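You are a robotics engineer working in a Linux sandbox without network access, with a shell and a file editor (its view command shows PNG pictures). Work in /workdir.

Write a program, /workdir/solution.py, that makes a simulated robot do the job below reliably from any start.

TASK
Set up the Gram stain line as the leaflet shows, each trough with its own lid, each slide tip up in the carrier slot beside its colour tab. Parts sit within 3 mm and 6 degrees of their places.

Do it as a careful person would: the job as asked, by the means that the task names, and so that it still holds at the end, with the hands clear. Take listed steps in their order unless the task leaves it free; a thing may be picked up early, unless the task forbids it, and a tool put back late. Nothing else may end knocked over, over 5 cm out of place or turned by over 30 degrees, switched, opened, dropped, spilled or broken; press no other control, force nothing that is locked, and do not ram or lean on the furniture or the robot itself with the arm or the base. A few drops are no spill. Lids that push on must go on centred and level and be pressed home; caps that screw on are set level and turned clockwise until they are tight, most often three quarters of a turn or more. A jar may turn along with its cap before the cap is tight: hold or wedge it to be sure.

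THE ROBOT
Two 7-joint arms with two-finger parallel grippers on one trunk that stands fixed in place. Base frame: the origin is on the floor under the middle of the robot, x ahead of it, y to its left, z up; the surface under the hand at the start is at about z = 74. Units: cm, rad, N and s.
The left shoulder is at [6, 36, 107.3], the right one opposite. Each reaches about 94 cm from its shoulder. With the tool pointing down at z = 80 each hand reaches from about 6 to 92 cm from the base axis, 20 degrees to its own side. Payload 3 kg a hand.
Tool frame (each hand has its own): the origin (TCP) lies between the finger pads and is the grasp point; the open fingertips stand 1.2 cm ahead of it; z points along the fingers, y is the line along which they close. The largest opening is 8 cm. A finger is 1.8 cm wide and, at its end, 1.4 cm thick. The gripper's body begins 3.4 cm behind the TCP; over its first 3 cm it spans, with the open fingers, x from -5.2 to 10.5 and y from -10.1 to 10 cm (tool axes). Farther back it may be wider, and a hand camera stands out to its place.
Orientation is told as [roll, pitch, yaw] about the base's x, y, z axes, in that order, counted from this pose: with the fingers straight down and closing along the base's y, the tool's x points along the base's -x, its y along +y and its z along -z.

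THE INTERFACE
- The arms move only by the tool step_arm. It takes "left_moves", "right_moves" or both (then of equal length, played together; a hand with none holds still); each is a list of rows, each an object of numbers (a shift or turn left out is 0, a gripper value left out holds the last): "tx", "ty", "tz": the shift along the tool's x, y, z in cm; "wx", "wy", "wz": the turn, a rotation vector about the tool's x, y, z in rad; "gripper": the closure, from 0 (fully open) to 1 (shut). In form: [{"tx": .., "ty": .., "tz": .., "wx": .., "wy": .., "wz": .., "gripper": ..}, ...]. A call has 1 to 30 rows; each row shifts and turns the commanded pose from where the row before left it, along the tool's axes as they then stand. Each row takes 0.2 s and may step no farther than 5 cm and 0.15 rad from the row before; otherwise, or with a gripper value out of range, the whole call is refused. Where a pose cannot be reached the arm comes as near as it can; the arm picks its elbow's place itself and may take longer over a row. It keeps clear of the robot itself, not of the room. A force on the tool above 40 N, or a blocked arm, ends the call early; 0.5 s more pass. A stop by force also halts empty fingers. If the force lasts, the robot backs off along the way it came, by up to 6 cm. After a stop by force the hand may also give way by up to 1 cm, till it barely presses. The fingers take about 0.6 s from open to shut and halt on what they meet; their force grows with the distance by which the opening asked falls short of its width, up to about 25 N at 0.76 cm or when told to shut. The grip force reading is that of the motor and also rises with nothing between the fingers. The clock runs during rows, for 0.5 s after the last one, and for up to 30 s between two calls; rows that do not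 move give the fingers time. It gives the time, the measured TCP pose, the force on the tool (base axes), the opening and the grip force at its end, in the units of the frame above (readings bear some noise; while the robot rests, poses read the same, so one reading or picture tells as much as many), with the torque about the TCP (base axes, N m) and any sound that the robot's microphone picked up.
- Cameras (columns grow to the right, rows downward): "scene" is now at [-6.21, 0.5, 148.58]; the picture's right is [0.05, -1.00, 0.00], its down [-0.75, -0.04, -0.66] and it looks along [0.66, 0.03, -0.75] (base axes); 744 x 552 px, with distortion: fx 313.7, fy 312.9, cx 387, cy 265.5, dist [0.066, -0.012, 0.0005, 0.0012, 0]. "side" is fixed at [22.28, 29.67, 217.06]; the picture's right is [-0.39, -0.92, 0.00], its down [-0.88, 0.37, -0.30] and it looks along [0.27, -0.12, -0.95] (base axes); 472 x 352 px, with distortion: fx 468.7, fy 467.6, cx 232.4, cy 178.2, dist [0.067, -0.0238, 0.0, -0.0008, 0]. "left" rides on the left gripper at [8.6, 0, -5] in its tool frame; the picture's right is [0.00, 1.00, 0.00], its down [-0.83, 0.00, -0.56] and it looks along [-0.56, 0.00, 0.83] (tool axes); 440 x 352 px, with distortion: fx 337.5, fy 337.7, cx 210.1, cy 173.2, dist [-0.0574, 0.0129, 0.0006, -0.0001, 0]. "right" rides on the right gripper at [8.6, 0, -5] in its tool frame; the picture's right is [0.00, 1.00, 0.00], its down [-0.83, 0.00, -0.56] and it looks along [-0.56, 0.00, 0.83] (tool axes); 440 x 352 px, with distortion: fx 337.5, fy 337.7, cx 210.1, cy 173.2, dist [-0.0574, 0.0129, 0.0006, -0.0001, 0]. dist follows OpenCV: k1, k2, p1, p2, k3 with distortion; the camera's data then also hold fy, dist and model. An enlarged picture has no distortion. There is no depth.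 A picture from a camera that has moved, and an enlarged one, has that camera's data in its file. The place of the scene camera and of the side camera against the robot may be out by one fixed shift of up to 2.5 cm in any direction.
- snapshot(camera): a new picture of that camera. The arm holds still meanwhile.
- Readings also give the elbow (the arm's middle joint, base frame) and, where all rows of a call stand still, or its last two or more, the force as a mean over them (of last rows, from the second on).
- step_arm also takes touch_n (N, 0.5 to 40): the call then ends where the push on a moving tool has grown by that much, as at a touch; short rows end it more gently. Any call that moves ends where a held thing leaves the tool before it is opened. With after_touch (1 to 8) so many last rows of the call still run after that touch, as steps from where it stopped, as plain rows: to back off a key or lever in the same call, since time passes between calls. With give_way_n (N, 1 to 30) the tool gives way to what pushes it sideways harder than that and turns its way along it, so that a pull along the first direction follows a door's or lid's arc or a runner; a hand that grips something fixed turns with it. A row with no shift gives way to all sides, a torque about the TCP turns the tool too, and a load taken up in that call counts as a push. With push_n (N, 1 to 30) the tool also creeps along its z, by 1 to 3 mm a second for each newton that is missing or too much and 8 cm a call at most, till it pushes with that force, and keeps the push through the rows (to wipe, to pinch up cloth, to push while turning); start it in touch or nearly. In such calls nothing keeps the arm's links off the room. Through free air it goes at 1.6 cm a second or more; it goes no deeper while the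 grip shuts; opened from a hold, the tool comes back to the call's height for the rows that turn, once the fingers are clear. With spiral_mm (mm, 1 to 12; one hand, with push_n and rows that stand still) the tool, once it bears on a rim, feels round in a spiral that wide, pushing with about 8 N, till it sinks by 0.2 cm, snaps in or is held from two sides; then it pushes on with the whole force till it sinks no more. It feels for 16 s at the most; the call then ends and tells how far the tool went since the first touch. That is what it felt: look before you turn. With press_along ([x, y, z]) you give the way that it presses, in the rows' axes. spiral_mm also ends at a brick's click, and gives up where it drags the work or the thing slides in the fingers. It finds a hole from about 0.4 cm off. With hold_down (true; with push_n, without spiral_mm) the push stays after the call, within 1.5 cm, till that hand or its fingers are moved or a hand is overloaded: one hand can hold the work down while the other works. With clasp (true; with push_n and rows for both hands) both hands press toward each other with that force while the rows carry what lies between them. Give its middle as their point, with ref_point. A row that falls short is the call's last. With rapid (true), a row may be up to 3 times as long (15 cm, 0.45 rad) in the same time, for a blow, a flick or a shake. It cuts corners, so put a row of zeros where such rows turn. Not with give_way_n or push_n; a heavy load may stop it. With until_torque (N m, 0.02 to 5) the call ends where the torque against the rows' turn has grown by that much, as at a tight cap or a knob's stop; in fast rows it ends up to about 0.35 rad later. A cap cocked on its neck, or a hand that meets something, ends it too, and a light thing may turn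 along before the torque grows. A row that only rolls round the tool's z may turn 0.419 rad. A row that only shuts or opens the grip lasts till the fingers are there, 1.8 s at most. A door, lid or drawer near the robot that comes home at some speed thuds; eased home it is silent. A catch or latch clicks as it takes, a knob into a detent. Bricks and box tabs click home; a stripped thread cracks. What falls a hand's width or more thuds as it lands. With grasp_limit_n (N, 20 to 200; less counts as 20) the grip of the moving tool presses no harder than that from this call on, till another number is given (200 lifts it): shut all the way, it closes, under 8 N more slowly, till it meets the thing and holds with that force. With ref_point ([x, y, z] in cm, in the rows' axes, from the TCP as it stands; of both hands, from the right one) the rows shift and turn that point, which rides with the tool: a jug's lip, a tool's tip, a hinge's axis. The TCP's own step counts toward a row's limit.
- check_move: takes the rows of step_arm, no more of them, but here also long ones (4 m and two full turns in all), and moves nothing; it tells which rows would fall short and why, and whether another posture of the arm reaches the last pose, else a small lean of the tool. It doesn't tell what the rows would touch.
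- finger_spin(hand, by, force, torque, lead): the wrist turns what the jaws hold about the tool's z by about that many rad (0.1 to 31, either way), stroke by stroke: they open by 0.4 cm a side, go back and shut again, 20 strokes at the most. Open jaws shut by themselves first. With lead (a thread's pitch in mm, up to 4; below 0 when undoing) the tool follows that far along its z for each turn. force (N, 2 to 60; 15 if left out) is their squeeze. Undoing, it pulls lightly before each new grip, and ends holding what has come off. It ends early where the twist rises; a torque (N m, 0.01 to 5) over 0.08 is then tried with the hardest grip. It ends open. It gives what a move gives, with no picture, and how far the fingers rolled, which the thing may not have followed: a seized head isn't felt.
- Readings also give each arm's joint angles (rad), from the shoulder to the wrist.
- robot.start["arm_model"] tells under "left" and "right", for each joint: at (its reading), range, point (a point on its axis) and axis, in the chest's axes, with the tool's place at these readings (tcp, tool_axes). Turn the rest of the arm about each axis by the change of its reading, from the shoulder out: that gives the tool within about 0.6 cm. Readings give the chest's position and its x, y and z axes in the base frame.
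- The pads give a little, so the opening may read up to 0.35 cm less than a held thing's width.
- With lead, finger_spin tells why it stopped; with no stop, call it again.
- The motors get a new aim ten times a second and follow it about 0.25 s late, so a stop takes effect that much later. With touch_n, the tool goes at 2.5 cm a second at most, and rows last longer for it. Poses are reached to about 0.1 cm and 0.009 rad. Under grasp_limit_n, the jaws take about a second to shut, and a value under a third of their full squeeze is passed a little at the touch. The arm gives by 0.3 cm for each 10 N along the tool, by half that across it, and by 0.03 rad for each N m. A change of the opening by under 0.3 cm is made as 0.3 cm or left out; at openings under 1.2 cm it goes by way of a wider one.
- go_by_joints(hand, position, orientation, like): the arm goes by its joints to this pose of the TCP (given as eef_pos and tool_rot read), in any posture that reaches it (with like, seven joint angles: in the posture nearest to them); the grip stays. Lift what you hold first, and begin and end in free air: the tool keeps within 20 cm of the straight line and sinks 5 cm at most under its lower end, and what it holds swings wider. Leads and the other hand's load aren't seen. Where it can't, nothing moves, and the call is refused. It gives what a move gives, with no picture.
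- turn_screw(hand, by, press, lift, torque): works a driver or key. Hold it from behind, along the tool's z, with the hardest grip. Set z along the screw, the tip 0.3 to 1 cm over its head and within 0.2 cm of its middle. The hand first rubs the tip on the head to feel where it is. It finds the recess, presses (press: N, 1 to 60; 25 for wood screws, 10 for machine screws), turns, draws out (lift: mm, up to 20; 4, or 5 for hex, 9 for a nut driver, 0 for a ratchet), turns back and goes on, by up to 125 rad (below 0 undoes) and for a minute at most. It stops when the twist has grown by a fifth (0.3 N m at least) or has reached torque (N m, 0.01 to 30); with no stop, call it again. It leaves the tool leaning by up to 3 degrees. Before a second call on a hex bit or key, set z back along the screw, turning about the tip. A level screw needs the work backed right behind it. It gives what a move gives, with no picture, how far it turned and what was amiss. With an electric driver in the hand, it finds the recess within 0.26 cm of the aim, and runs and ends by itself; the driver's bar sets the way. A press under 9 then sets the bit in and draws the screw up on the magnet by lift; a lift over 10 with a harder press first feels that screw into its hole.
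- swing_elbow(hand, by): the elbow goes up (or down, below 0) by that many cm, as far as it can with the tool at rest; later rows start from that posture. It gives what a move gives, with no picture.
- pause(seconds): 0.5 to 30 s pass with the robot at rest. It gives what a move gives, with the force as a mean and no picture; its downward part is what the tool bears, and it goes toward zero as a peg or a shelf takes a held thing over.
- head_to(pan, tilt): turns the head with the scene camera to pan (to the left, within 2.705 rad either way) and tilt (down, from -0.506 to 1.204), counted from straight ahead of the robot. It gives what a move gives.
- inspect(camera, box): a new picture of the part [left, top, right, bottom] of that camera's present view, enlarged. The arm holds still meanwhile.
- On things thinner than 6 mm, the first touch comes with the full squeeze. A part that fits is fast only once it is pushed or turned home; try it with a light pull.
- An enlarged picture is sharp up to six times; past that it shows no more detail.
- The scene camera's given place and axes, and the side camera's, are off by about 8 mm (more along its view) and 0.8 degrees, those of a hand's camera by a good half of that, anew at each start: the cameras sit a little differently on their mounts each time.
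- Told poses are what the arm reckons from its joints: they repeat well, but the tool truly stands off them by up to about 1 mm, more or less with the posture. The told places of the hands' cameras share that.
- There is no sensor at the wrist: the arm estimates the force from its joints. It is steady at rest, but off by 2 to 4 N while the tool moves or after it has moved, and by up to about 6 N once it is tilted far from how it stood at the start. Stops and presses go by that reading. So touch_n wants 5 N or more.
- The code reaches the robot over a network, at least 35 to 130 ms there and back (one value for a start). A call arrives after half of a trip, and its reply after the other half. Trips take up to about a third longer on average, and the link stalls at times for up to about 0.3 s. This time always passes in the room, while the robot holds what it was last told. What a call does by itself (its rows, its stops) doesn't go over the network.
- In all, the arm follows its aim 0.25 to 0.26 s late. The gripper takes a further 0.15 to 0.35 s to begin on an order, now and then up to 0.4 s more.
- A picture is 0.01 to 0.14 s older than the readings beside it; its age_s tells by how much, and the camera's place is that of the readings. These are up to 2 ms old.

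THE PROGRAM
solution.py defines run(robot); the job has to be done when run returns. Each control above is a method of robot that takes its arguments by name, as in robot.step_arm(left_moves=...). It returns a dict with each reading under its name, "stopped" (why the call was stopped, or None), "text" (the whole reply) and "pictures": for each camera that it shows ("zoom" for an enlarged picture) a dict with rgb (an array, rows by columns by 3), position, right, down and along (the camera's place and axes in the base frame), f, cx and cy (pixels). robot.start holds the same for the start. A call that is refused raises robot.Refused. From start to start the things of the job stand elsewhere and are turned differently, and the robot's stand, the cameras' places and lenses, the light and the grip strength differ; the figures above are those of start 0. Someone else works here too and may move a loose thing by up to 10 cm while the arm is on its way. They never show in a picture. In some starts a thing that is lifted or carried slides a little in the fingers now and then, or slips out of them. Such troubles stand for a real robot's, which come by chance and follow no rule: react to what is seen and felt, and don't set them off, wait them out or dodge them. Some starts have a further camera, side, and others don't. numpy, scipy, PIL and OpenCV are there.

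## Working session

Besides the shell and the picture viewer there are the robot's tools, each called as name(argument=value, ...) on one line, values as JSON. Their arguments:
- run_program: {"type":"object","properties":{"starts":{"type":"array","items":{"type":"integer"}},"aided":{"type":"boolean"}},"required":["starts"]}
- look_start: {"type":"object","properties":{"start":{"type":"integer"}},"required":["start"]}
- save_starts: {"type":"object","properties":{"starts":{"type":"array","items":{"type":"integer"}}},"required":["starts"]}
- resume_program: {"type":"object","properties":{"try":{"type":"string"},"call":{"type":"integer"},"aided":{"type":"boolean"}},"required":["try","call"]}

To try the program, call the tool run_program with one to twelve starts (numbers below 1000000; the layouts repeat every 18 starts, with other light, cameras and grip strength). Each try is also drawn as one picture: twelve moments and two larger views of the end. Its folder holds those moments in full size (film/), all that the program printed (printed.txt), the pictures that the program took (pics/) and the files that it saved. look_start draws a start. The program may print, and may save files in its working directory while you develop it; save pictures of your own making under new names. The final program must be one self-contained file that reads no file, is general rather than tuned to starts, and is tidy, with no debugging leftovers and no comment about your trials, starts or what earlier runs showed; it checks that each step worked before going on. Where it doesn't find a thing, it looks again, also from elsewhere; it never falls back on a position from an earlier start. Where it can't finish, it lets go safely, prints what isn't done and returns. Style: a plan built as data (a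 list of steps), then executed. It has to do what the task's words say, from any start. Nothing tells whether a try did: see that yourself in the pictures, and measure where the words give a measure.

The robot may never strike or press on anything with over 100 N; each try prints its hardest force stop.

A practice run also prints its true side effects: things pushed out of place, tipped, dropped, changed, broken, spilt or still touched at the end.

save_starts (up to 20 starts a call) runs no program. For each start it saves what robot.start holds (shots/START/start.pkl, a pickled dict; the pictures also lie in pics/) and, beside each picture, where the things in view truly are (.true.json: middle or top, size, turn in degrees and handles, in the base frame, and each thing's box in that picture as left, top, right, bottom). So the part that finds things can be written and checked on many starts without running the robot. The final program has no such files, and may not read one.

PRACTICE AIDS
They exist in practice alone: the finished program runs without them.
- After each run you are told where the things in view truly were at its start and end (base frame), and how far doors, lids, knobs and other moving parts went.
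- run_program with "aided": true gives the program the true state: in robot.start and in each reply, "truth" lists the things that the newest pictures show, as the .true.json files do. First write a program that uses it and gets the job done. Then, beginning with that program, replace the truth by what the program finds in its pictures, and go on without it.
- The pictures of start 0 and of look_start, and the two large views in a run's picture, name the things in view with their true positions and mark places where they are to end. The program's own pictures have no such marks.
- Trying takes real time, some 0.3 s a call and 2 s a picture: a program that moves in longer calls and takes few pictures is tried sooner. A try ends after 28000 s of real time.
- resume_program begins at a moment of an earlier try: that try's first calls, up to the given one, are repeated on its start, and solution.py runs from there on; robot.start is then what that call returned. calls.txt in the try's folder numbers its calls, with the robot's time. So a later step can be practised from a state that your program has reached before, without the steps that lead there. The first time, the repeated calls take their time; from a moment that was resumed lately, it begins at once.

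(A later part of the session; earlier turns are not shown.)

```bash
cd /workdir; cat src/f_scene.py
```

```text
# ---------------------------------------------------------------- the bench

TIP_COLOURS = ["white", "orange", "yellow", "blue", "pink", "green"]
# Views of the rack for a hand's camera: how far toward the hand's side it looks, distance, yaw and pitch.
RACK_VIEWS = [(0, 44, 0, 0.1), (8, 24, 0, -0.35), (8, 24, 1.1, 0), (8, 24, 0, 0.4), (8, 24, -1.1, 0), (2, 19, 0, 0)]
# Points of bare bench and the middles of the patches in which parts are looked for, in the rack's frame.
BARE_BENCH = np.array([(x, y, -PLATE) for x in np.arange(-17, 10, 1.0) for y in np.arange(-45, 45, 1.0)
                       if x < -9 or x > 7 or abs(y) > 24])
PATCHES = [[(x, y) for x in (-11, 8, 27) for y in (side - 18, side, side + 18)] for side in (44, 0, -44)]


class Scene:
    """The robot, and what it knows of the bench."""

    def __init__(self, robot):
        self.robot = robot
        self.hands = [Hand(robot, "left"), Hand(robot, "right")]
        self.head = Camera()
        self.overview = robot.start["pictures"]["scene"]
        self.rack = self.stand = self.leaflet = None
        self.parts = {}

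    def level(self):
        return self.rack[2, 3] - PLATE if self.rack is not None else BENCH_HEIGHT

    def things(self, without=None):
        """Shape and pose of all that is known to stand on the bench."""
        known = [(RACK, self.rack), (RACK_PLATE, self.rack), (STAND, self.stand), (LEAFLET, self.leaflet)]
        known += [(part.shape, part.place) for part in self.parts.values() if part is not without]
        return [(shape, place) for shape, place in known if place is not None]

    def clearance(self, shape, place, without=None):
        return min([gap(shape, place, *thing) for thing in self.things(without)], default=3.0)

    def route(self, hand, start, end, load=None, held=None):
        """The two corners of the lowest way from start to end that passes clear over everything."""
        bodies = [(hand.shape(), np.eye(4))]
        floor = self.level() + 9
        if load is not None:
            bodies.append((load.shape, held))
            floor = 1 + max([highest(part.shape, part.place) for part in self.parts.values() if part is not load
                             and part.place is not None and not part.seated and not part.is_slide],
                            default=self.level() + 1)
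        for rise in range(20):
            corners = [raised(tool, max(0, rise + floor - min(lowest(shape, tool @ offset) for shape, offset in bodies)))
                       for tool in (start, end)]
            if all(self.clearance(shape, tool @ offset, load) > 1.0
                   for tool in hand.leg(*corners, 2.0) for shape, offset in bodies):
                break
        return corners

    def travel(self, hand, end, opening=None):
        """Takes an empty hand to a pose above the things, with the other hand out of its way."""
        for other in self.hands:
            if other is not hand:
                self.park(other)
        hand.move(self.route(hand, hand.aim, end) + [end], opening=opening)

    def park(self, hand):
        if np.linalg.norm(hand.aim - hand.rest) > 1:
            hand.move(self.route(hand, hand.aim, hand.rest) + [hand.rest], opening=FULL_OPENING)

    def look(self, hand):
        view = hand.camera.view(hand.picture())
        view.things = self.things() + [(Shape(finger_blocks(hand.opening)), hand.aim)]
        return view

    def zoom(self, points):
        """An enlarged picture from the head that holds these points."""
        whole = self.head.view(self.overview)
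        pixels = whole.project(points)
        low = pixels.min(0).clip(0, whole.size - 41)
        high = pixels.max(0).clip(low + 40, whole.size - 1)
        return self.robot.inspect(camera="scene", box=[int(edge) for edge in (*low, *high)])["pictures"]["zoom"]

    def watch(self, frame, half_x, half_y, height):
        """A view from the head of the space that stands on this rectangle."""
        box = list(itertools.product((-half_x, half_x), (-half_y, half_y), (0, height)))
        view = self.head.view(self.zoom(apply(frame, box)))
        view.things = self.things()
        return view

    def find_rack(self):
        """Finds the rack roughly in the head's picture; the head turns if it isn't there."""
        pan, tilt = self.robot.start["head pan, tilt"]
        for turn in (0, 0.6, -0.6):
            if turn:
                self.robot.head_to(pan=pan + turn, tilt=tilt)
            self.overview = self.robot.snapshot(camera="scene")["pictures"]["scene"]
            middle = flat(0, 0, 0, pan + turn) @ flat(55, 0, BENCH_HEIGHT + PLATE)
            self.head.balance(self.overview, apply(middle, BARE_BENCH))
            place, score = match(self.head.view(self.overview), RACK, pose(middle[:3, 3]), 35, span(0.5, 0.05), 0.3)
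            self.head.balance(self.overview, apply(place, BARE_BENCH))
            view = self.watch(place, 14, 30, 2)
            place, score = match(view, RACK, place, 9, span(0.06, 0.015), 0.25)
            place, share = settle(view, RACK, place, (0.5, 0.5, 0, 0, 0, 0.03))
            if score * share > 0.2:
                self.rack = place
                return
        raise Trouble("the rack was not found")

    def calibrate(self, hand, first):
        """Finds how a hand's camera sits by looking at the rack from several sides. The first hand also places the rack."""
        pictures = []
        for aside, distance, yaw, pitch in RACK_VIEWS:
            tool = hand.facing(apply(self.rack, (0, aside * hand.side, 0)), distance, yaw_of(self.rack) + yaw, pitch)
            if np.isfinite(hand.strain(tool)) and hand.can_follow([tool]):
                self.travel(hand, tool)
                pictures.append(hand.picture())
                if len(pictures) == 1:
                    hand.camera.balance(pictures[0], apply(self.rack, BARE_BENCH))
                    if first:
                        self.rack = match(hand.camera.view(pictures[0]), RACK, self.rack, 7, span(0.06, 0.015), 0.25)[0]
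                        hand.camera.balance(pictures[0], apply(self.rack, BARE_BENCH))
        views = [hand.camera.view(picture) for picture in pictures]
        for view in views:
            view.things = [(Shape(finger_blocks(hand.opening)), view.told @ inv(CAMERA_MOUNT))]
        rack_spread = (1.5, 1.5, 0.1, 0.02) if first else (0.15, 0.15, 0.05, 0.003)
        values, shares = fit([(view, RACK, lambda v, view=view: (view.told @ nudge(v), self.rack @ flat(*v[6:])))
                              for view in views], (0.5, 0.5, 0.6, 0.012, 0.012, 0.012, *rack_spread), (16, 10, 6, 4, 3, 2))
        if len(views) < 3 or np.median(shares) < 0.5:
            raise Trouble(f"the {hand.name} camera could not be calibrated")
        hand.camera.correction = nudge(values)
        if first:
            self.rack = self.rack @ flat(*values[6:])
        self.park(hand)

    def calibrate_head(self):
        view = self.watch(self.rack, 16, 30, 2)
        apparent = match(view, RACK, self.rack, 7, span(0.06, 0.015), 0.25)[0]
        rough = inv(view.told) @ self.rack @ inv(apparent) @ view.told
        view.pose = view.told @ rough
        values, _ = fit([(view, RACK, lambda v: (view.told @ rough @ nudge(v), self.rack))],
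                        (1.5, 1.5, 1.5, 0.015, 0.015, 0.015), (6, 4, 3, 2))
        self.head.correction = rough @ nudge(values)
        self.head.balance(self.overview, apply(self.rack, BARE_BENCH))

    def find_stand(self):
        """Finds the slide stand and the leaflet, and reads the colours of the tabs and of the slides."""
        behind = at_height(self.rack @ flat(14, 0, 0), self.level())
        view = self.watch(behind @ flat(14, 0, 0), 20, 36, 24)
        leaflet, score = match(view, LEAFLET, behind @ flat(10, 0, 0) @ LEAFLET_LEAN, 18, span(0.4, 0.05), 0.8)
        if score > 0.3:
            upright = leaflet @ inv(LEAFLET_LEAN)
            self.leaflet = track(view, LEAFLET, leaflet, (0.8, 0.8, 0, 0, 0.02, 0.04), upright)[0]
        view = self.watch(behind @ flat(-4, 0, 0), 14, 27, 8)
        stand = match(view, STAND, behind, 10, span(0.3, 0.03), 0.3)[0]
        stand, share = settle(view, STAND, stand, (0.4, 0.4, 0, 0, 0, 0.02), (6, 4, 2))
        dots = np.array(list(itertools.product((-0.2, 0, 0.2), (-0.6, 0, 0.6))))
        tabs = [apply(self.rack, [(x + a, TAB_ROW + b, 1.0) for a, b in dots]) for x in SLOTS]
        tips = [apply(stand, [(0, y + b, SLIDE_FOOT + 6.5 + a) for a, b in dots]) for y in HOLDERS]
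        (tab_colours, tab_likeness), (tip_colours, tip_likeness) = (read_colours(view, patches, TIP_COLOURS)
                                                                    for patches in (tabs, tips))
        if min(share, tab_likeness, tip_likeness) < 0.25:
            raise Trouble("the slide stand or the colour tabs could not be made out")
        self.stand = stand
        return tab_colours, tip_colours

    def survey(self):
        """Looks over the bench with the head for all parts that belong neither on the rack nor in the stand just now."""
        for hand in self.hands:
            self.park(hand)
        wanted = [part for part in self.parts.values() if not part.seated and not part.is_slide]
        for part in wanted:
            part.place = None
        regions = []
        for patches in PATCHES:
            middles = [at_height(self.rack @ flat(x, y, 0), self.level()) for x, y in patches]
            regions.append((self.watch(middles[4], 30, 30, 6), middles))
        for part in wanted:
            finds = []
            for view, middles in regions:
                view.things = self.things()
                finds.append(search(view, part.shape, middles, 10))
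            place, merit = max(finds, key=lambda find: find[1])
            if merit > 0.3:
                part.place = place
```

```bash
cd /workdir; cat src/g_job.py; cat devtail.py dev.py ov.py
```

```text
# ---------------------------------------------------------------- handling

LOOK_BACK = 8.0
ATTEMPTS = 6

Transfer = namedtuple("Transfer", "hand grip goal")


class Job(Scene):
    """Carries out the plan."""

    def prepare(self):
        for hand in self.hands:
            self.park(hand)
        self.find_rack()
        for hand in self.hands:
            self.calibrate(hand, first=hand is self.hands[0])
        self.calibrate_head()
        tab_colours, tip_colours = self.find_stand()
        self.parts = {(step.kind, step.colour): Part(step) for step in make_plan(tab_colours)}
        for colour, y in zip(tip_colours, HOLDERS):
            self.parts["slide", colour].place = self.stand @ flat(0, y, SLIDE_FOOT)
        self.survey()

    def goal(self, part):
        """Where a part belongs. The slides follow the carrier, which has some play in the pan."""
        if not part.is_slide:
            return self.rack @ part.step.seat
        carrier = self.parts[part.step.after]
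        return turned_like(carrier.place, self.rack) @ inv(carrier.step.seat) @ part.step.seat

    def crowding(self, part, place, grip):
        """How tight it is for the gripper to take or leave a part at this pose: infinite if there is no room."""
        tool = place @ grip.tcp
        way = [backed(tool, distance) for distance in (0, 2.5, 5, LOOK_BACK)]
        fingers = Shape(finger_blocks(grip.width + part.kind.room))
        finger_gap = min(self.clearance(fingers, frame, part) for frame in way[:2])
        palm_gap = min(gap(PALM, tool, part.shape, place), lowest(PALM, tool) - self.level(),
                       *(self.clearance(PALM, frame, part) for frame in way))
        if finger_gap < 0.1 or palm_gap < 0.35:
            return np.inf
        return float(ramp(finger_gap, 0.8, 0.1) + 2 * ramp(palm_gap, 1.5, 0.35))

    def transfers(self, part, origin, goal, hands):
        """Yields the ways in which one hand can take a part from origin to goal, the best first."""
        queue = []
        for hand, grip, end in itertools.product(hands, part.kind.grips, (goal, goal @ HALF_TURN)):
            tools = [origin @ grip.tcp, end @ grip.tcp]
            strain = sum(max(hand.strain(tool), hand.strain(raised(tool, 8))) for tool in tools)
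            winding = abs(hand.coordinates(tools[0])[5] - hand.coordinates(tools[1])[5])
            camera_beyond = tools[1][:3, 0] @ self.rack[:3, 0] > 0.5
            cost = grip.cost + strain + 0.1 * winding + camera_beyond * (6 if part.is_slide else 0.7)
            if np.isfinite(cost):
                queue.append((cost, len(queue), False, Transfer(hand, grip, end)))
        heapq.heapify(queue)
        while queue:
            cost, number, complete, transfer = heapq.heappop(queue)
            if complete:
                yield transfer
                continue
            for place in (transfer.goal, origin):
                cost += self.crowding(part, place, transfer.grip) if np.isfinite(cost) else 0
            if np.isfinite(cost):
                heapq.heappush(queue, (cost, number, True, transfer))

    def choose(self, part, goal, hands):
        """The best transfer that the arm can really follow, or None."""
        for transfer in itertools.islice(self.transfers(part, part.place, goal, hands), 30):
            hand, grip, end = transfer
            for other in self.hands:
                if other is not hand:
                    self.park(other)
            take, leave = part.place @ grip.tcp, end @ grip.tcp
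            over = backed(take, LOOK_BACK)
            waypoints = self.route(hand, hand.aim, over)[1:] + [take]
            if hand.can_follow(waypoints + self.route(hand, take, leave, part, inv(grip.tcp)) + [leave]):
                return transfer
        return None

    def relay(self, part, goal):
        """A transfer to a free spot of the bench from which the other hand can finish the step, or None."""
        for hand in self.hands:
            self.park(hand)
        view = self.watch(self.rack, 24, 48, 0)
        spots = [at_height(self.rack @ flat(x, y, 0, yaw), self.level()) for x in (-13.5, -6, 2)
                 for y in range(-36, 37, 3) for yaw in (0, np.pi / 2)]
        footprint = [(x, y, 0) for x in span(7, 1) for y in span(4, 1)]
        for spot in sorted(spots, key=lambda spot: abs(spot[1, 3])):
            colours = view.sample(view.project(apply(spot, footprint)), 1.5)
            if self.clearance(part.shape, spot, part) < 2.5 or np.quantile(contrast(colours, np.ones(3)), 0.97) > 0.35:
                continue
            for first, second in (self.hands, self.hands[::-1]):
                if next(self.transfers(part, spot, goal, [second]), None):
                    transfer = self.choose(part, spot, [first])
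                    if transfer:
                        return transfer
        return None

    def spot_part(self, hand, part):
        """Measures a part from above with the hand's camera. Returns whether it is about where it was expected."""
        view, expected = self.look(hand), part.place
        if part.is_slide:
            place, share = track(view, part.shape, expected, (0.2, 0.2, 0.1, 0.015, 0.04, 0.03))
        elif tilt_of(expected) > 0.03 or expected[2, 3] > self.level() + 0.3:
            place, share = track(view, part.shape, expected, (0.3, 0.3, 0.2, 0.04, 0.04, 0.04))
        else:
            place = match(view, part.shape, expected, 2.5, span(0.15, 0.03), 0.15)[0]
            place, share = settle(view, part.shape, place, (0.3, 0.3, 0.05, 0, 0, 0.04), (7, 4, 3, 2))
        if share < 0.5:
            part.place = None
            raise Trouble("it is not where it was")
        part.place = place
        shift = inv(expected) @ place
        return np.linalg.norm(shift[:3, 3]) < 1.5 and np.linalg.norm(turn_of(shift)) < 0.12

    def pick(self, hand, part, grip):
        """Takes hold of a part. Returns False if it has been moved so far that the grip must be chosen anew."""
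        self.travel(hand, backed(part.place @ grip.tcp, LOOK_BACK), grip.width + part.kind.room)
        if not self.spot_part(hand, part):
            return False
        tool = part.place @ grip.tcp
        hand.move([backed(tool, LOOK_BACK - 1)])
        if hand.feel(tool):
            if np.linalg.norm(hand.aim[:3, 3] - tool[:3, 3]) > 0.5:
                raise Trouble("the hand met something on its way down")
            hand.move([backed(hand.aim, 0.2)])
        hand.grip(0, grasp_limit_n=part.kind.squeeze)
        if not max(grip.width - 0.45, 0.1) < hand.opening < grip.width + 0.3:
            raise Trouble("the fingers did not close on it")
        hand.load, hand.held = part, inv(hand.aim) @ part.place
        part.place, part.seated = None, False
        return True

    def check_hold(self, hand):
        """Measures how the load sits in the fingers. Returns the view, in which the load is now known."""
        view, shape = self.look(hand), hand.load.shape
        for spread in ((0.15, 0.08, 0.15, 0.008, 0.03, 0.008), (0.9, 0.08, 0.6, 0.008, 0.15, 0.008)):
            place, share = track(view, shape, hand.aim @ hand.held, spread, hand.aim)
            if share > 0.55:
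                hand.held = inv(hand.aim) @ place
                view.things.append((shape, place))
                return view
        raise Trouble("it is not seen in the hand")

    def drift(self, view, part):
        """How far what is to bear a part is seen to stand from its reckoned place, as a motion in the base frame."""
        pivot = pose(self.goal(part)[:3, 3])
        if part.is_slide:
            carrier = self.parts[part.step.after]
            bearers, spread = [(carrier.shape, carrier.place)], (0.2, 0.25, 0.05, 0.02)
        else:
            bearers, spread = [(RACK, self.rack)], (0.15, 0.15, 0.05, 0.002)
            bearers += [(other.shape, other.place) for other in self.parts.values() if other.seated
                        and other is not part and other.step.kind in ("trough", "drip pan")]
        values, _ = fit([(view, shape, lambda v, place=place: (view.pose, pivot @ flat(*v) @ inv(pivot) @ place))
                         for shape, place in bearers], spread, (10, 6, 3, 2))
        return pivot @ flat(*values) @ inv(pivot)

    def carry(self, hand, goal):
        """Carries the load to above a pose, and looks how it has fared."""
        corners = self.route(hand, hand.aim, goal @ inv(hand.held), hand.load, hand.held)
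        hand.move(corners, 3.5)
        self.check_hold(hand)
        hand.move([at_height(goal, (corners[1] @ hand.held)[2, 3]) @ inv(hand.held)], 2)

    def insert(self, hand, goal):
        """Lowers the load into its seat, lined up with what the hand's camera shows of both."""
        part = hand.load
        hover = part.kind.entry + 0.7
        if hand.feel(raised(goal, hover) @ inv(hand.held)):
            raise Trouble("it met something above its place")
        for _ in range(4):
            for _ in range(3):
                view = self.check_hold(hand)
                seat = self.drift(view, part) @ goal
                off = np.linalg.norm((hand.aim @ hand.held - seat)[:2, 3])
                hand.move([raised(seat, hover) @ inv(hand.held)], 1)
                if off < 0.2:
                    break
            for touch in (TOUCH, 16):
                hand.feel(raised(seat, -0.3) @ inv(hand.held), 0.25, touch)
                short = (hand.measured @ hand.held - seat)[2, 3]
                if short < 0.25:
                    return
                if part.is_slide or short > part.kind.entry - 0.2:
                    break
            hand.move([raised(seat, hover) @ inv(hand.held)], 1)
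        raise Trouble("it does not go into its place")

    def set_down(self, hand, goal):
        """Lowers the load till it stands."""
        if not hand.feel(raised(goal, 0.8) @ inv(hand.held)):
            hand.feel(raised(goal, -0.3) @ inv(hand.held), 0.25)

    def release(self, hand):
        part = hand.load
        part.place = hand.measured @ hand.held
        hand.load = None
        hand.grip(min(hand.opening + part.kind.room, FULL_OPENING))
        hand.move([backed(hand.aim, LOOK_BACK)], 2.5)

    def inspect_seat(self, view, part):
        """Measures a part against its seat, and notes whether it sits there."""
        drift = self.drift(view, part)
        goal = self.goal(part)
        spread = (0.1, 0.1, 0.2, 0.02, 0.04, 0.03) if part.is_slide else (0.15, 0.15, 0.25, 0.03, 0.03, 0.02)
        place, share = track(view, part.shape, drift @ goal, spread)
        error = inv(drift @ goal) @ place
        play, lean = (0.35, 0.09) if part.is_slide or part.step.kind == "carrier" else (0.2, 0.035)
        part.seated = (share > 0.5 and np.abs(error[:2, 3]).max() < play and error[2, 3] < 0.3 and tilt_of(error) < lean)
        if not part.seated:
            part.place = place if share > 0.5 else None
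        elif part.step.kind == "carrier":
            part.place = goal @ flat(*error[:2, 3], 0, yaw_of(error))
        else:
            part.place = goal

    def attempt(self, part):
        """One try at bringing a part to its place, or nearer to the hand that can reach that place."""
        if part.place is None:
            self.survey()
        if part.place is None:
            raise Trouble("it was not found")
        direct = self.choose(part, self.goal(part), self.hands)
        transfer = direct or self.relay(part, self.goal(part))
        if transfer is None:
            raise Trouble("no hand can take it to its place")
        hand, grip, goal = transfer
        if not self.pick(hand, part, grip):
            return
        self.carry(hand, goal)
        if direct:
            self.insert(hand, goal)
        else:
            self.set_down(hand, goal)
        self.release(hand)
        if direct:
            self.inspect_seat(self.look(hand), part)
        else:
            part.place = at_height(flat(*part.place[:3, 3], yaw_of(part.place)), self.level())

    def recover(self, part):
        """After a trouble: leaves both hands empty and clear of the things."""
        for hand in self.hands:
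            if np.linalg.norm(hand.aim - hand.rest) > 1:
                hand.load = None
                hand.grip(min(hand.opening + part.kind.room, FULL_OPENING))
                hand.move([backed(hand.aim, 5)], 2)
        if not part.is_slide:
            part.place = None

    def do_step(self, part):
        for _ in range(ATTEMPTS):
            try:
                self.attempt(part)
            except Trouble as trouble:
                print(f"{part.name}: {trouble}")
                self.recover(part)
            if part.seated:
                return

    def execute(self):
        self.prepare()
        for part in self.parts.values():
            if part.step.after is None or self.parts[part.step.after].seated:
                self.do_step(part)
        for hand in self.hands:
            self.park(hand)


def run(robot):
    job = Job(robot)
    job.execute()
    missing = [part.name for part in job.parts.values() if not part.seated]
    print("Not done: " + ", ".join(missing) if missing else "The stain line is set up.")


# ================================================================ dev hooks
import pickle as _pk, os as _os, time as _tm, traceback as _tb
from PIL import Image as _I, ImageDraw as _D
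np.set_printoptions(precision=2, suppress=True, linewidth=200)
_S = dict(n=0, clock=0, pic=0, t0=_tm.time(), rec=[])
def _log(*a):
    with open('log.txt', 'a') as f: print('%5.1f' % _S['clock'], *a, file=f)
def _pp(T):
    if T is None: return 'None'
    e = Rotation.from_matrix(T[:3, :3]).as_euler('xyz'); return '[%.2f %.2f %.2f|%.3f %.3f %.3f]' % (*T[:3, 3], *e)
class _Proxy:
    def __init__(s, r): s._r = r; s.start = r.start; s.Refused = r.Refused
    def __getattr__(s, name):
        def call(**kw):
            rep = getattr(s._r, name)(**kw); _S['n'] += 1
            _S['clock'] = rep.get('clock', _S['clock'])
            _S['rec'].append((name, kw, rep))
            with open('rec.pk', 'ab') as f: _pk.dump((name, kw, rep), f)
            _S['rec'].clear()
            if name == 'step_arm':
                h = 'left' if 'left_moves' in kw else 'right'
                _log('  #%d' % _S['n'], h[0], len(kw[h + '_moves']), {k: v for k, v in kw.items() if 'moves' not in k} or '', rep[h + '_eef_pos'], rep[h + '_tool_rot'], 'F', rep[h + '_force'], 'o', rep[h + '_opening'], (rep['stopped'] or '')[-60:], [str(v) for k, v in rep.items() if 'sound' in k or 'hear' in k] or '')
            elif name == 'check_move' and 'short' in rep['text']: _log('  #%d check' % _S['n'], rep['text'])
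            return rep
        return call
def _draw(view, items, tag):
    im = np.clip(view.rgb * 150, 0, 255); I = _I.fromarray((255 * (im / 255) ** 0.8).astype(np.uint8)); d = _D.Draw(I)
    for sh, pl in items:
        line = outline(view, sh, pl)
        if len(line.points):
            for u, v in view.project(apply(pl, line.points)): d.point([u + .5, v + .5], fill=(0, 255, 0))
    if view.size[0] == 440: I = I.rotate(180)
    _D.Draw(I).text((2, 2), '%d %s' % (_S['n'], tag), fill=(255, 255, 0)); _os.makedirs('ov', exist_ok=True)
    _S['pic'] += 1; I.save('ov/%03d_%03d_%s.jpg' % (_S['n'], _S['pic'], tag), quality=88)
_track, _settle, _fit = track, settle, fit
def track(view, shape, place, spread, pivot=None):
    r = _track(view, shape, place, spread, pivot); pv = place if pivot is None else pivot
    _log('    track', shape.colours[-1], _pp(inv(pv) @ r[0] @ inv(place) @ pv), '%.2f' % r[1]); _draw(view, [(shape, r[0])], 'track'); return r
def settle(view, shape, place, spread, reaches=(4, 3, 2)):
    r = _settle(view, shape, place, spread, reaches)
    if view.size[0] == 440 or len(shape.blocks) > 5: _log('    settle', shape.colours[-1], _pp(r[0]), '%.2f' % r[1]); _draw(view, [(shape, r[0])], 'settle')
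    return r
def fit(sights, spread, reaches=(5, 3, 2), start=None):
    r = _fit(sights, spread, reaches, start)
    if len(spread) != 6 or spread[0] == 1.5: _log('    fit', np.array2string(r[0], precision=3), np.array(r[1]))
    return r
def _wrap(cls, name, show=None):
    f = getattr(cls, name)
    def g(self, *a, **k):
        t = _tm.process_time(); r = f(self, *a, **k)
        _log(name, *[x.name for x in a if hasattr(x, 'name')], show(self, r, *a) if show else '', '(%.1fs)' % (_tm.process_time() - t)); return r
    setattr(cls, name, g)
_wrap(Scene, 'find_rack', lambda s, r: _pp(s.rack)); _wrap(Scene, 'calibrate', lambda s, r, h: (_pp(s.rack), h.camera.bench_colour))
_wrap(Scene, 'find_stand', lambda s, r: (r, _pp(s.stand), _pp(s.leaflet)))
_wrap(Scene, 'survey', lambda s, r: ''.join('\n        %s %s' % (p.name, _pp(p.place)) for p in s.parts.values() if not p.seated and not p.is_slide))
_wrap(Job, 'choose', lambda s, r, *a: r and (r.hand.name, r.grip.width, _pp(r.goal @ r.grip.tcp @ DOWN), _pp(a[0].place @ r.grip.tcp @ DOWN)))
_wrap(Job, 'inspect_seat', lambda s, r, v, p: (p.seated, _pp(p.place))); _wrap(Job, 'relay'); _wrap(Job, 'recover')
_run = run
def run(robot):
    _pk.dump(robot.start, open('rec.pk', 'wb'))
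    try: _run(_Proxy(robot))
    except Exception: print(_tb.format_exc()); _log(_tb.format_exc())
    print('clock', _S['clock'], 'real %.0f' % (_tm.time() - _S['t0']), 'calls', _S['n'])
"""offline helpers"""
import glob,pickle,json,os,sys,time
import numpy as np
from PIL import Image, ImageDraw
def source(parts=None):
    return ''.join(open(f).read() for f in sorted(glob.glob('/workdir/src/*.py')) if parts is None or os.path.basename(f)[0] in parts)
def draw(view,items,scale=2,gain=1.0,flip=False,crop=None):
    """items: (shape, place[, colour])"""
    g=draw.ns
    im=np.clip(view.rgb*150,0,255); im=(255*(im/255)**(1/gain)).astype(np.uint8)
    I=Image.fromarray(im).resize((im.shape[1]*scale,im.shape[0]*scale),Image.BICUBIC); d=ImageDraw.Draw(I)
    for it in items:
        line=g['outline'](view,it[0],it[1])
        if len(line.points)==0: continue
        px=(view.project(g['apply'](it[1],line.points))+0.5)*scale-0.5
        for u,v in px: d.ellipse([u-.8,v-.8,u+.8,v+.8],fill=it[2] if len(it)>2 else (0,255,0))
    if crop: I=I.crop([c*scale for c in crop])
    return I.rotate(180) if flip else I
def cat(ims,out='/workdir/tmp/m0.png',cols=None):
    cols=cols or len(ims); w=max(i.width for i in ims);h=max(i.height for i in ims)
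    M=Image.new('RGB',(w*cols,h*((len(ims)+cols-1)//cols)))
    for k,i in enumerate(ims): M.paste(i,((k%cols)*w,(k//cols)*h))
    M.save(out)
def load(run,n): return pickle.load(open(glob.glob(f'/workdir/runs/{run}*/{n}.pkl')[0],'rb'))
def setup(ns,parts=None):
    exec(compile(source(parts),'src','exec'),ns); draw.ns=ns
np.set_printoptions(precision=3,suppress=True,linewidth=160)
def fitdims(ns,views,build,d0,dsig,locate,xsig,reaches,x0=None,verbose=True):
    """joint fit of dims and pose parameters; locate(x,view)->(camera,place)"""
    outline,find_edges,inv=ns['outline'],ns['find_edges'],ns['inv']
    d=np.array(d0,float); x=np.zeros(len(xsig)) if x0 is None else np.array(x0,float); dsig=np.array(dsig,float); xsig=np.array(xsig,float)
    fd=np.flatnonzero(dsig); fx=np.flatnonzero(xsig)
    for reach in reaches:
        sh=build(d); shs=[build(d+1e-6*np.eye(len(d))[k]) for k in fd]
        J=[];r=[];w=[];per=[]
        for v in views:
            cam,pl=locate(x,v); v.pose=cam
            line=outline(v,sh,pl); seen=inv(cam)@pl
            if len(line.points)==0: continue
            found,n,wt=find_edges(v,line,seen,reach)
            res=lambda P,s: ((v.project(P,s)-found)*n).sum(1)
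            r0=res(line.points,seen); cols=[]
            for s2 in shs:
                l2=outline(v,s2,pl)
                cols.append((res(l2.points,seen)-r0)/1e-6 if len(l2.points)==len(r0) else 0*r0)
            for k in fx:
                c2,p2=locate(x+1e-6*np.eye(len(x))[k],v); cols.append((res(line.points,inv(c2)@p2)-r0)/1e-6)
            Jv=np.column_stack(cols); Jv[np.abs(Jv)>3000]=0
            J.append(Jv); r.append(r0); w.append(wt); per.append((np.median(np.abs(r0[wt>0.3])) if (wt>0.3).any() else 9))
        J=np.vstack(J); r=np.concatenate(r); w=np.concatenate(w)
        st=1/np.r_[dsig[fd],xsig[fx]]**2; cur=np.r_[(d-d0)[fd],x[fx]]; dl=np.zeros(len(st))
        for sc in (.5*reach,.35*reach,.25*reach,.25*reach):
            W=w/(1+((r+J@dl)/sc)**2); H=(J.T*W)@J+np.diag(st)
            dl=-np.linalg.solve(H,(J.T*W)@r+st*cur)
        d[fd]+=dl[:len(fd)]; x[fx]+=dl[len(fd):]
    if verbose: print('dims',d,'\n sd ',np.sqrt(np.diag(np.linalg.inv(H)))[:len(fd)],'\n x',x,'\n med',np.array(per))
    for v in views: v.pose=locate(x,v)[0]
    return d,x
def truth(s):
    T={}
    for f in glob.glob(f'/workdir/shots/{s}/pics/*.true.json'):
        for t in json.load(open(f))['things']: T[t['name']]=t
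    return T
def start(s): return pickle.load(open(f'/workdir/shots/{s}/start.pkl','rb'))
import sys,glob
from dev import *
run=glob.glob(f'/workdir/runs/{sys.argv[1]}*')[0]; sc=float(sys.argv[2]); fs=[]
for a in sys.argv[3:]: fs+=sorted(glob.glob(f'{run}/ov/{int(a):03d}_*'))[-1:]
ims=[Image.open(f) for f in fs]; ims=[i.resize((int(440*sc),int(i.height*440*sc/i.width)),Image.BICUBIC) for i in ims]
cat(ims,cols=min(len(ims),int(1400/(440*sc))))
```

```bash
cd /workdir; ls runs runs/007_start0 | head -40; cut -c1-190 runs/007_start0/log.txt | sed -n 40,140p
```

```text
runs:
002_start0
003_start0
004_start0
005_start0
006_start0
007_start0

runs/007_start0:
calls.txt
film
film.png
log.txt
ov
pics
printed.txt
rec.pk
solution.py
 84.1     settle purple [70.05 -30.42 73.88|0.000 0.000 1.215] 0.91
 85.8   #52 r 4  [68.28, -35.41, 86.11] [-0.002, -0.302, 1.22] F [1.2, -0.4, 0.8] o 6.01  
 89.2   #53 r 14 {'touch_n': 7.0} [68.94, -33.43, 79.35] [-0.002, -0.302, 1.22] F [0.7, 0.2, -1.3] o 6.01  
 90.9   #54 r 1 {'grasp_limit_n': 200} [68.94, -33.49, 79.33] [-0.002, -0.302, 1.22] F [1.2, 0.5, -1.6] o 4.77  
 97.0   #55 r 26  [56.79, 25.36, 89.37] [-0.003, -0.297, 0.009] F [1.2, 0.2, 0.2] o 4.77  
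 97.0     track purple [-0.00 0.02 -0.02|-0.001 -0.017 0.002] 1.00
 98.9   #57 r 4  [57.02, 25.37, 89.56] [-0.003, -0.288, 0.009] F [1.4, -0.8, -0.2] o 4.77  
102.7   #58 r 16 {'touch_n': 7.0} [56.97, 25.3, 81.73] [-0.003, -0.288, 0.007] F [0.2, -0.7, -0.2] o 4.77  
102.7     track purple [0.00 0.00 0.02|-0.001 -0.007 0.001] 0.97
102.7     fit [-0.209 -0.02  -0.064 -0.   ] [0.83]
104.7   #60 r 4  [56.81, 25.39, 81.74] [-0.004, -0.271, 0.001] F [2.0, -1.1, -1.4] o 4.77  
104.7     track purple [0.01 -0.01 -0.01|-0.001 -0.005 0.001] 0.97
104.7     fit [-0.226 -0.039 -0.061 -0.   ] [0.83]
106.7   #62 r 4  [56.81, 25.31, 81.81] [-0.003, -0.27, 0.01] F [0.7, -0.7, -0.8] o 4.77  
108.7   #63 r 9 {'touch_n': 7.0} [56.8, 25.31, 80.93] [-0.003, -0.27, 0.01] F [0.6, -0.6, -0.6] o 4.77 ose now lies on the row's line, as far along as the tool got 
110.1   #64 r 4  [56.81, 25.24, 81.68] [-0.004, -0.27, 0.002] F [1.0, 0.0, -1.8] o 4.77  
110.1     track purple [0.00 -0.00 -0.01|0.002 0.006 -0.001] 1.00
110.1     fit [-0.22  -0.03  -0.071 -0.   ] [0.77]
112.0   #66 r 4  [56.8, 25.33, 81.74] [-0.004, -0.277, 0.01] F [1.3, -0.3, -1.1] o 4.77  
114.0   #67 r 9 {'touch_n': 7.0} [56.8, 25.35, 80.93] [-0.004, -0.277, 0.008] F [1.5, -1.3, 0.2] o 4.77 ose now lies on the row's line, as far along as the tool got 
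115.4   #68 r 4  [56.71, 25.26, 81.69] [-0.004, -0.277, 0.01] F [0.2, -0.6, -0.2] o 4.77  
115.4     track purple [-0.01 -0.00 -0.00|0.001 0.006 -0.001] 0.98
115.4     fit [-0.215 -0.035 -0.077 -0.   ] [0.86]
117.4   #70 r 4  [56.84, 25.33, 81.71] [-0.003, -0.277, 0.002] F [0.3, -1.3, -0.2] o 4.77  
119.3   #71 r 9 {'touch_n': 7.0} [56.85, 25.41, 80.92] [-0.002, -0.277, 0.002] F [0.7, -0.6, 0.4] o 4.77 ose now lies on the row's line, as far along as the tool got 
120.7   #72 r 4  [56.74, 25.27, 81.67] [-0.002, -0.286, 0.002] F [1.0, -1.5, -1.0] o 4.77  
120.7     track purple [-0.00 0.00 0.02|-0.000 0.000 -0.000] 0.98
120.7     fit [-0.222 -0.023 -0.066 -0.   ] [0.8]
122.7   #74 r 4  [56.83, 25.28, 81.74] [-0.002, -0.285, 0.002] F [0.0, -1.5, -1.6] o 4.77  
124.7   #75 r 9 {'touch_n': 7.0} [56.83, 25.34, 80.95] [-0.002, -0.283, 0.004] F [0.6, 0.4, -0.6] o 4.77 ose now lies on the row's line, as far along as the tool got 
126.1   #76 r 4  [56.77, 25.25, 81.7] [-0.002, -0.283, 0.004] F [1.6, 0.1, -1.8] o 4.77  
127.3   #77 r 1  [56.77, 25.26, 81.71] [-0.002, -0.283, 0.004] F [1.6, 0.1, -1.1] o 5.98  
129.1   #78 r 6  [55.36, 25.21, 86.53] [-0.002, -0.283, 0.004] F [1.4, -1.8, -1.1] o 5.98  
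129.1 recover purple trough  (0.0s)
133.9   #79 r 21  [32.19, -50.0, 104.3] [-0.002, -0.002, 0.003] F [1.3, 0.1, 0.5] o 7.97  
133.9 survey 
        purple trough [60.82 25.60 74.03|0.000 0.000 -0.014]
        brown trough [47.30 33.57 74.03|0.000 0.000 1.823]
        white trough [72.24 -16.97 74.03|0.000 0.000 0.674]
        red trough [54.21 52.45 74.03|0.000 0.000 2.214]
        purple lid [73.72 47.58 74.03|0.000 0.000 1.571]
        brown lid [52.37 -38.36 74.03|0.000 0.000 2.904]
        white lid [59.94 39.03 74.03|0.000 0.000 1.537]
        red lid [51.02 -16.97 74.03|0.000 0.000 2.973]
        teal drip pan [45.95 21.60 74.03|0.000 0.000 0.278]
        black carrier [45.65 10.28 74.03|0.000 0.000 1.631] (19.7s)
133.9 choose purple trough ('left', 4.8, '[60.23 25.35 79.78|0.000 -0.000 0.003]', '[60.82 25.60 79.33|0.000 -0.000 -0.014]') (0.3s)
157.1   #84 l 13  [60.78, 25.61, 87.24] [-0.005, -0.005, -0.012] F [-1.8, 0.7, -0.3] o 6.01  
157.1     settle purple [60.80 25.44 74.07|0.000 0.000 -0.022] 0.52
158.9   #86 l 4  [60.73, 25.52, 86.34] [0.004, 0.002, -0.019] F [-0.9, 0.7, 0.1] o 6.01  
162.5   #87 l 15 {'touch_n': 7.0} [60.74, 25.45, 79.35] [0.004, 0.002, -0.019] F [-1.9, -0.2, 0.4] o 6.01  
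164.2   #88 l 1 {'grasp_limit_n': 200} [60.75, 25.42, 79.36] [0.0, 0.0, -0.017] F [-2.0, -0.5, 2.4] o 4.8  
166.4   #89 l 8  [60.15, 25.35, 86.24] [-0.002, 0.0, -0.002] F [0.4, 0.3, -1.2] o 4.8  
166.4     track purple [0.40 -0.06 -0.41|0.002 0.049 -0.002] 0.40
166.4     track purple [0.29 -0.04 -0.90|0.001 0.110 -0.004] 0.71
168.4   #91 l 4  [60.53, 25.35, 86.44] [0.004, -0.11, 0.005] F [-1.4, 0.7, -2.9] o 4.8  
171.4   #92 l 12 {'touch_n': 7.0} [60.55, 25.4, 80.73] [0.004, -0.108, 0.005] F [-2.4, 0.3, -0.3] o 4.8  
171.4     track purple [0.01 0.03 0.04|0.009 0.009 -0.005] 0.80
171.4     fit [ 0.005 -0.004  0.001  0.   ] [0.74]
173.5   #94 l 4  [60.64, 25.32, 80.69] [0.004, -0.117, -0.005] F [-2.9, 0.9, -0.6] o 4.8  
175.9   #95 l 9 {'touch_n': 7.0} [60.66, 25.31, 78.81] [0.014, -0.117, -0.007] F [-1.4, -0.1, 1.8] o 4.8  
177.5   #96 l 1  [60.66, 25.3, 78.81] [0.014, -0.117, -0.007] F [-1.6, -0.3, -0.7] o 5.98  
179.5   #97 l 7  [59.66, 25.28, 86.66] [0.014, -0.117, -0.007] F [-0.7, 0.0, -2.7] o 5.98  
179.5     fit [ 0.043 -0.057 -0.005 -0.   ] [0.86]
179.5     track purple [0.02 0.01 -0.11|-0.001 0.006 0.010] 0.94
179.5 inspect_seat purple trough (True, '[60.23 25.35 74.48|0.000 0.000 0.003]') (0.7s)
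179.5 choose brown trough ('left', 4.8, '[60.25 17.75 79.78|0.000 -0.000 0.003]', '[47.30 33.57 79.33|0.000 -0.000 -1.319]') (0.6s)
184.4   #100 l 14  [47.21, 33.6, 87.25] [0.0, -0.003, -1.319] F [-1.1, -0.6, -0.2] o 5.98  
184.4     settle brown [47.39 33.53 73.95|0.000 0.000 1.818] 0.78
186.2   #102 l 4  [47.4, 33.47, 86.25] [0.0, -0.003, -1.319] F [0.2, -1.4, 2.0] o 5.98  
189.8   #103 l 15 {'touch_n': 7.0} [47.39, 33.46, 79.15] [0.0, -0.003, -1.319] F [-0.7, -1.1, 0.2] o 5.98  
191.5   #104 l 1 {'grasp_limit_n': 200} [47.39, 33.47, 79.15] [0.0, -0.003, -1.319] F [-0.6, -1.2, 0.2] o 4.77  
193.6   #105 l 19  [48.76, 31.79, 87.3] [0.0, -0.002, -1.183] F [-0.8, -0.5, -1.0] o 0.0 ng left the tool; the commanded pose is now the measured one 
194.8   #106 l 1  [48.75, 31.8, 87.3] [0.0, -0.001, -1.185] F [-1.2, -0.4, -0.9] o 1.21  
196.6   #107 l 6  [48.74, 31.79, 92.31] [0.0, -0.001, -1.185] F [-0.3, -0.7, -2.0] o 1.21  
196.6 recover brown trough  (0.0s)
199.8   #108 l 13  [31.94, 50.02, 104.0] [0.002, -0.001, -0.002] F [0.8, -2.1, -2.4] o 8.0  
199.8 survey 
        brown trough [54.74 37.49 74.03|0.000 0.000 1.872]
        white trough [72.29 -16.96 74.03|0.000 0.000 0.675]
        red trough [54.21 52.46 74.03|0.000 0.000 2.214]
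        purple lid [73.71 47.58 74.03|0.000 0.000 1.575]
        brown lid [52.36 -38.35 74.03|0.000 0.000 2.903]
        white lid None
        red lid [51.02 -16.97 74.03|0.000 0.000 2.973]
        teal drip pan [45.95 21.60 74.03|0.000 0.000 0.278]
        black carrier [45.65 10.28 74.03|0.000 0.000 1.630] (21.1s)
199.8 choose brown trough ('left', 4.8, '[60.25 17.75 79.78|0.000 -0.000 0.003]', '[54.74 37.49 79.33|0.000 -0.000 -1.269]') (0.5s)
224.9   #113 l 14  [54.75, 37.44, 87.23] [-0.004, 0.003, -1.271] F [-1.5, 0.1, 0.2] o 6.01  
224.9     settle brown [54.98 37.75 74.03|0.000 0.000 1.864] 0.34
226.4   #115 l 1  [54.75, 37.45, 87.25] [-0.004, 0.003, -1.269] F [-1.4, 0.2, 0.3] o 7.19  
228.2   #116 l 6  [54.73, 37.51, 92.23] [-0.002, 0.003, -1.269] F [-0.7, -1.1, -2.2] o 7.19  
228.2 recover brown trough  (0.0s)
231.7   #117 l 14  [31.85, 50.07, 103.89] [-0.005, -0.007, 0.0] F [0.2, -1.0, -0.1] o 8.0  
231.7 survey 
        brown trough [54.73 37.51 74.03|0.000 0.000 1.873]
        white trough [72.26 -16.97 74.03|0.000 0.000 0.676]
        red trough [54.20 52.45 74.03|0.000 0.000 2.214]
        purple lid [73.72 47.58 74.03|0.000 0.000 1.573]
        brown lid [52.37 -38.36 74.03|0.000 0.000 2.904]
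        white lid None
```

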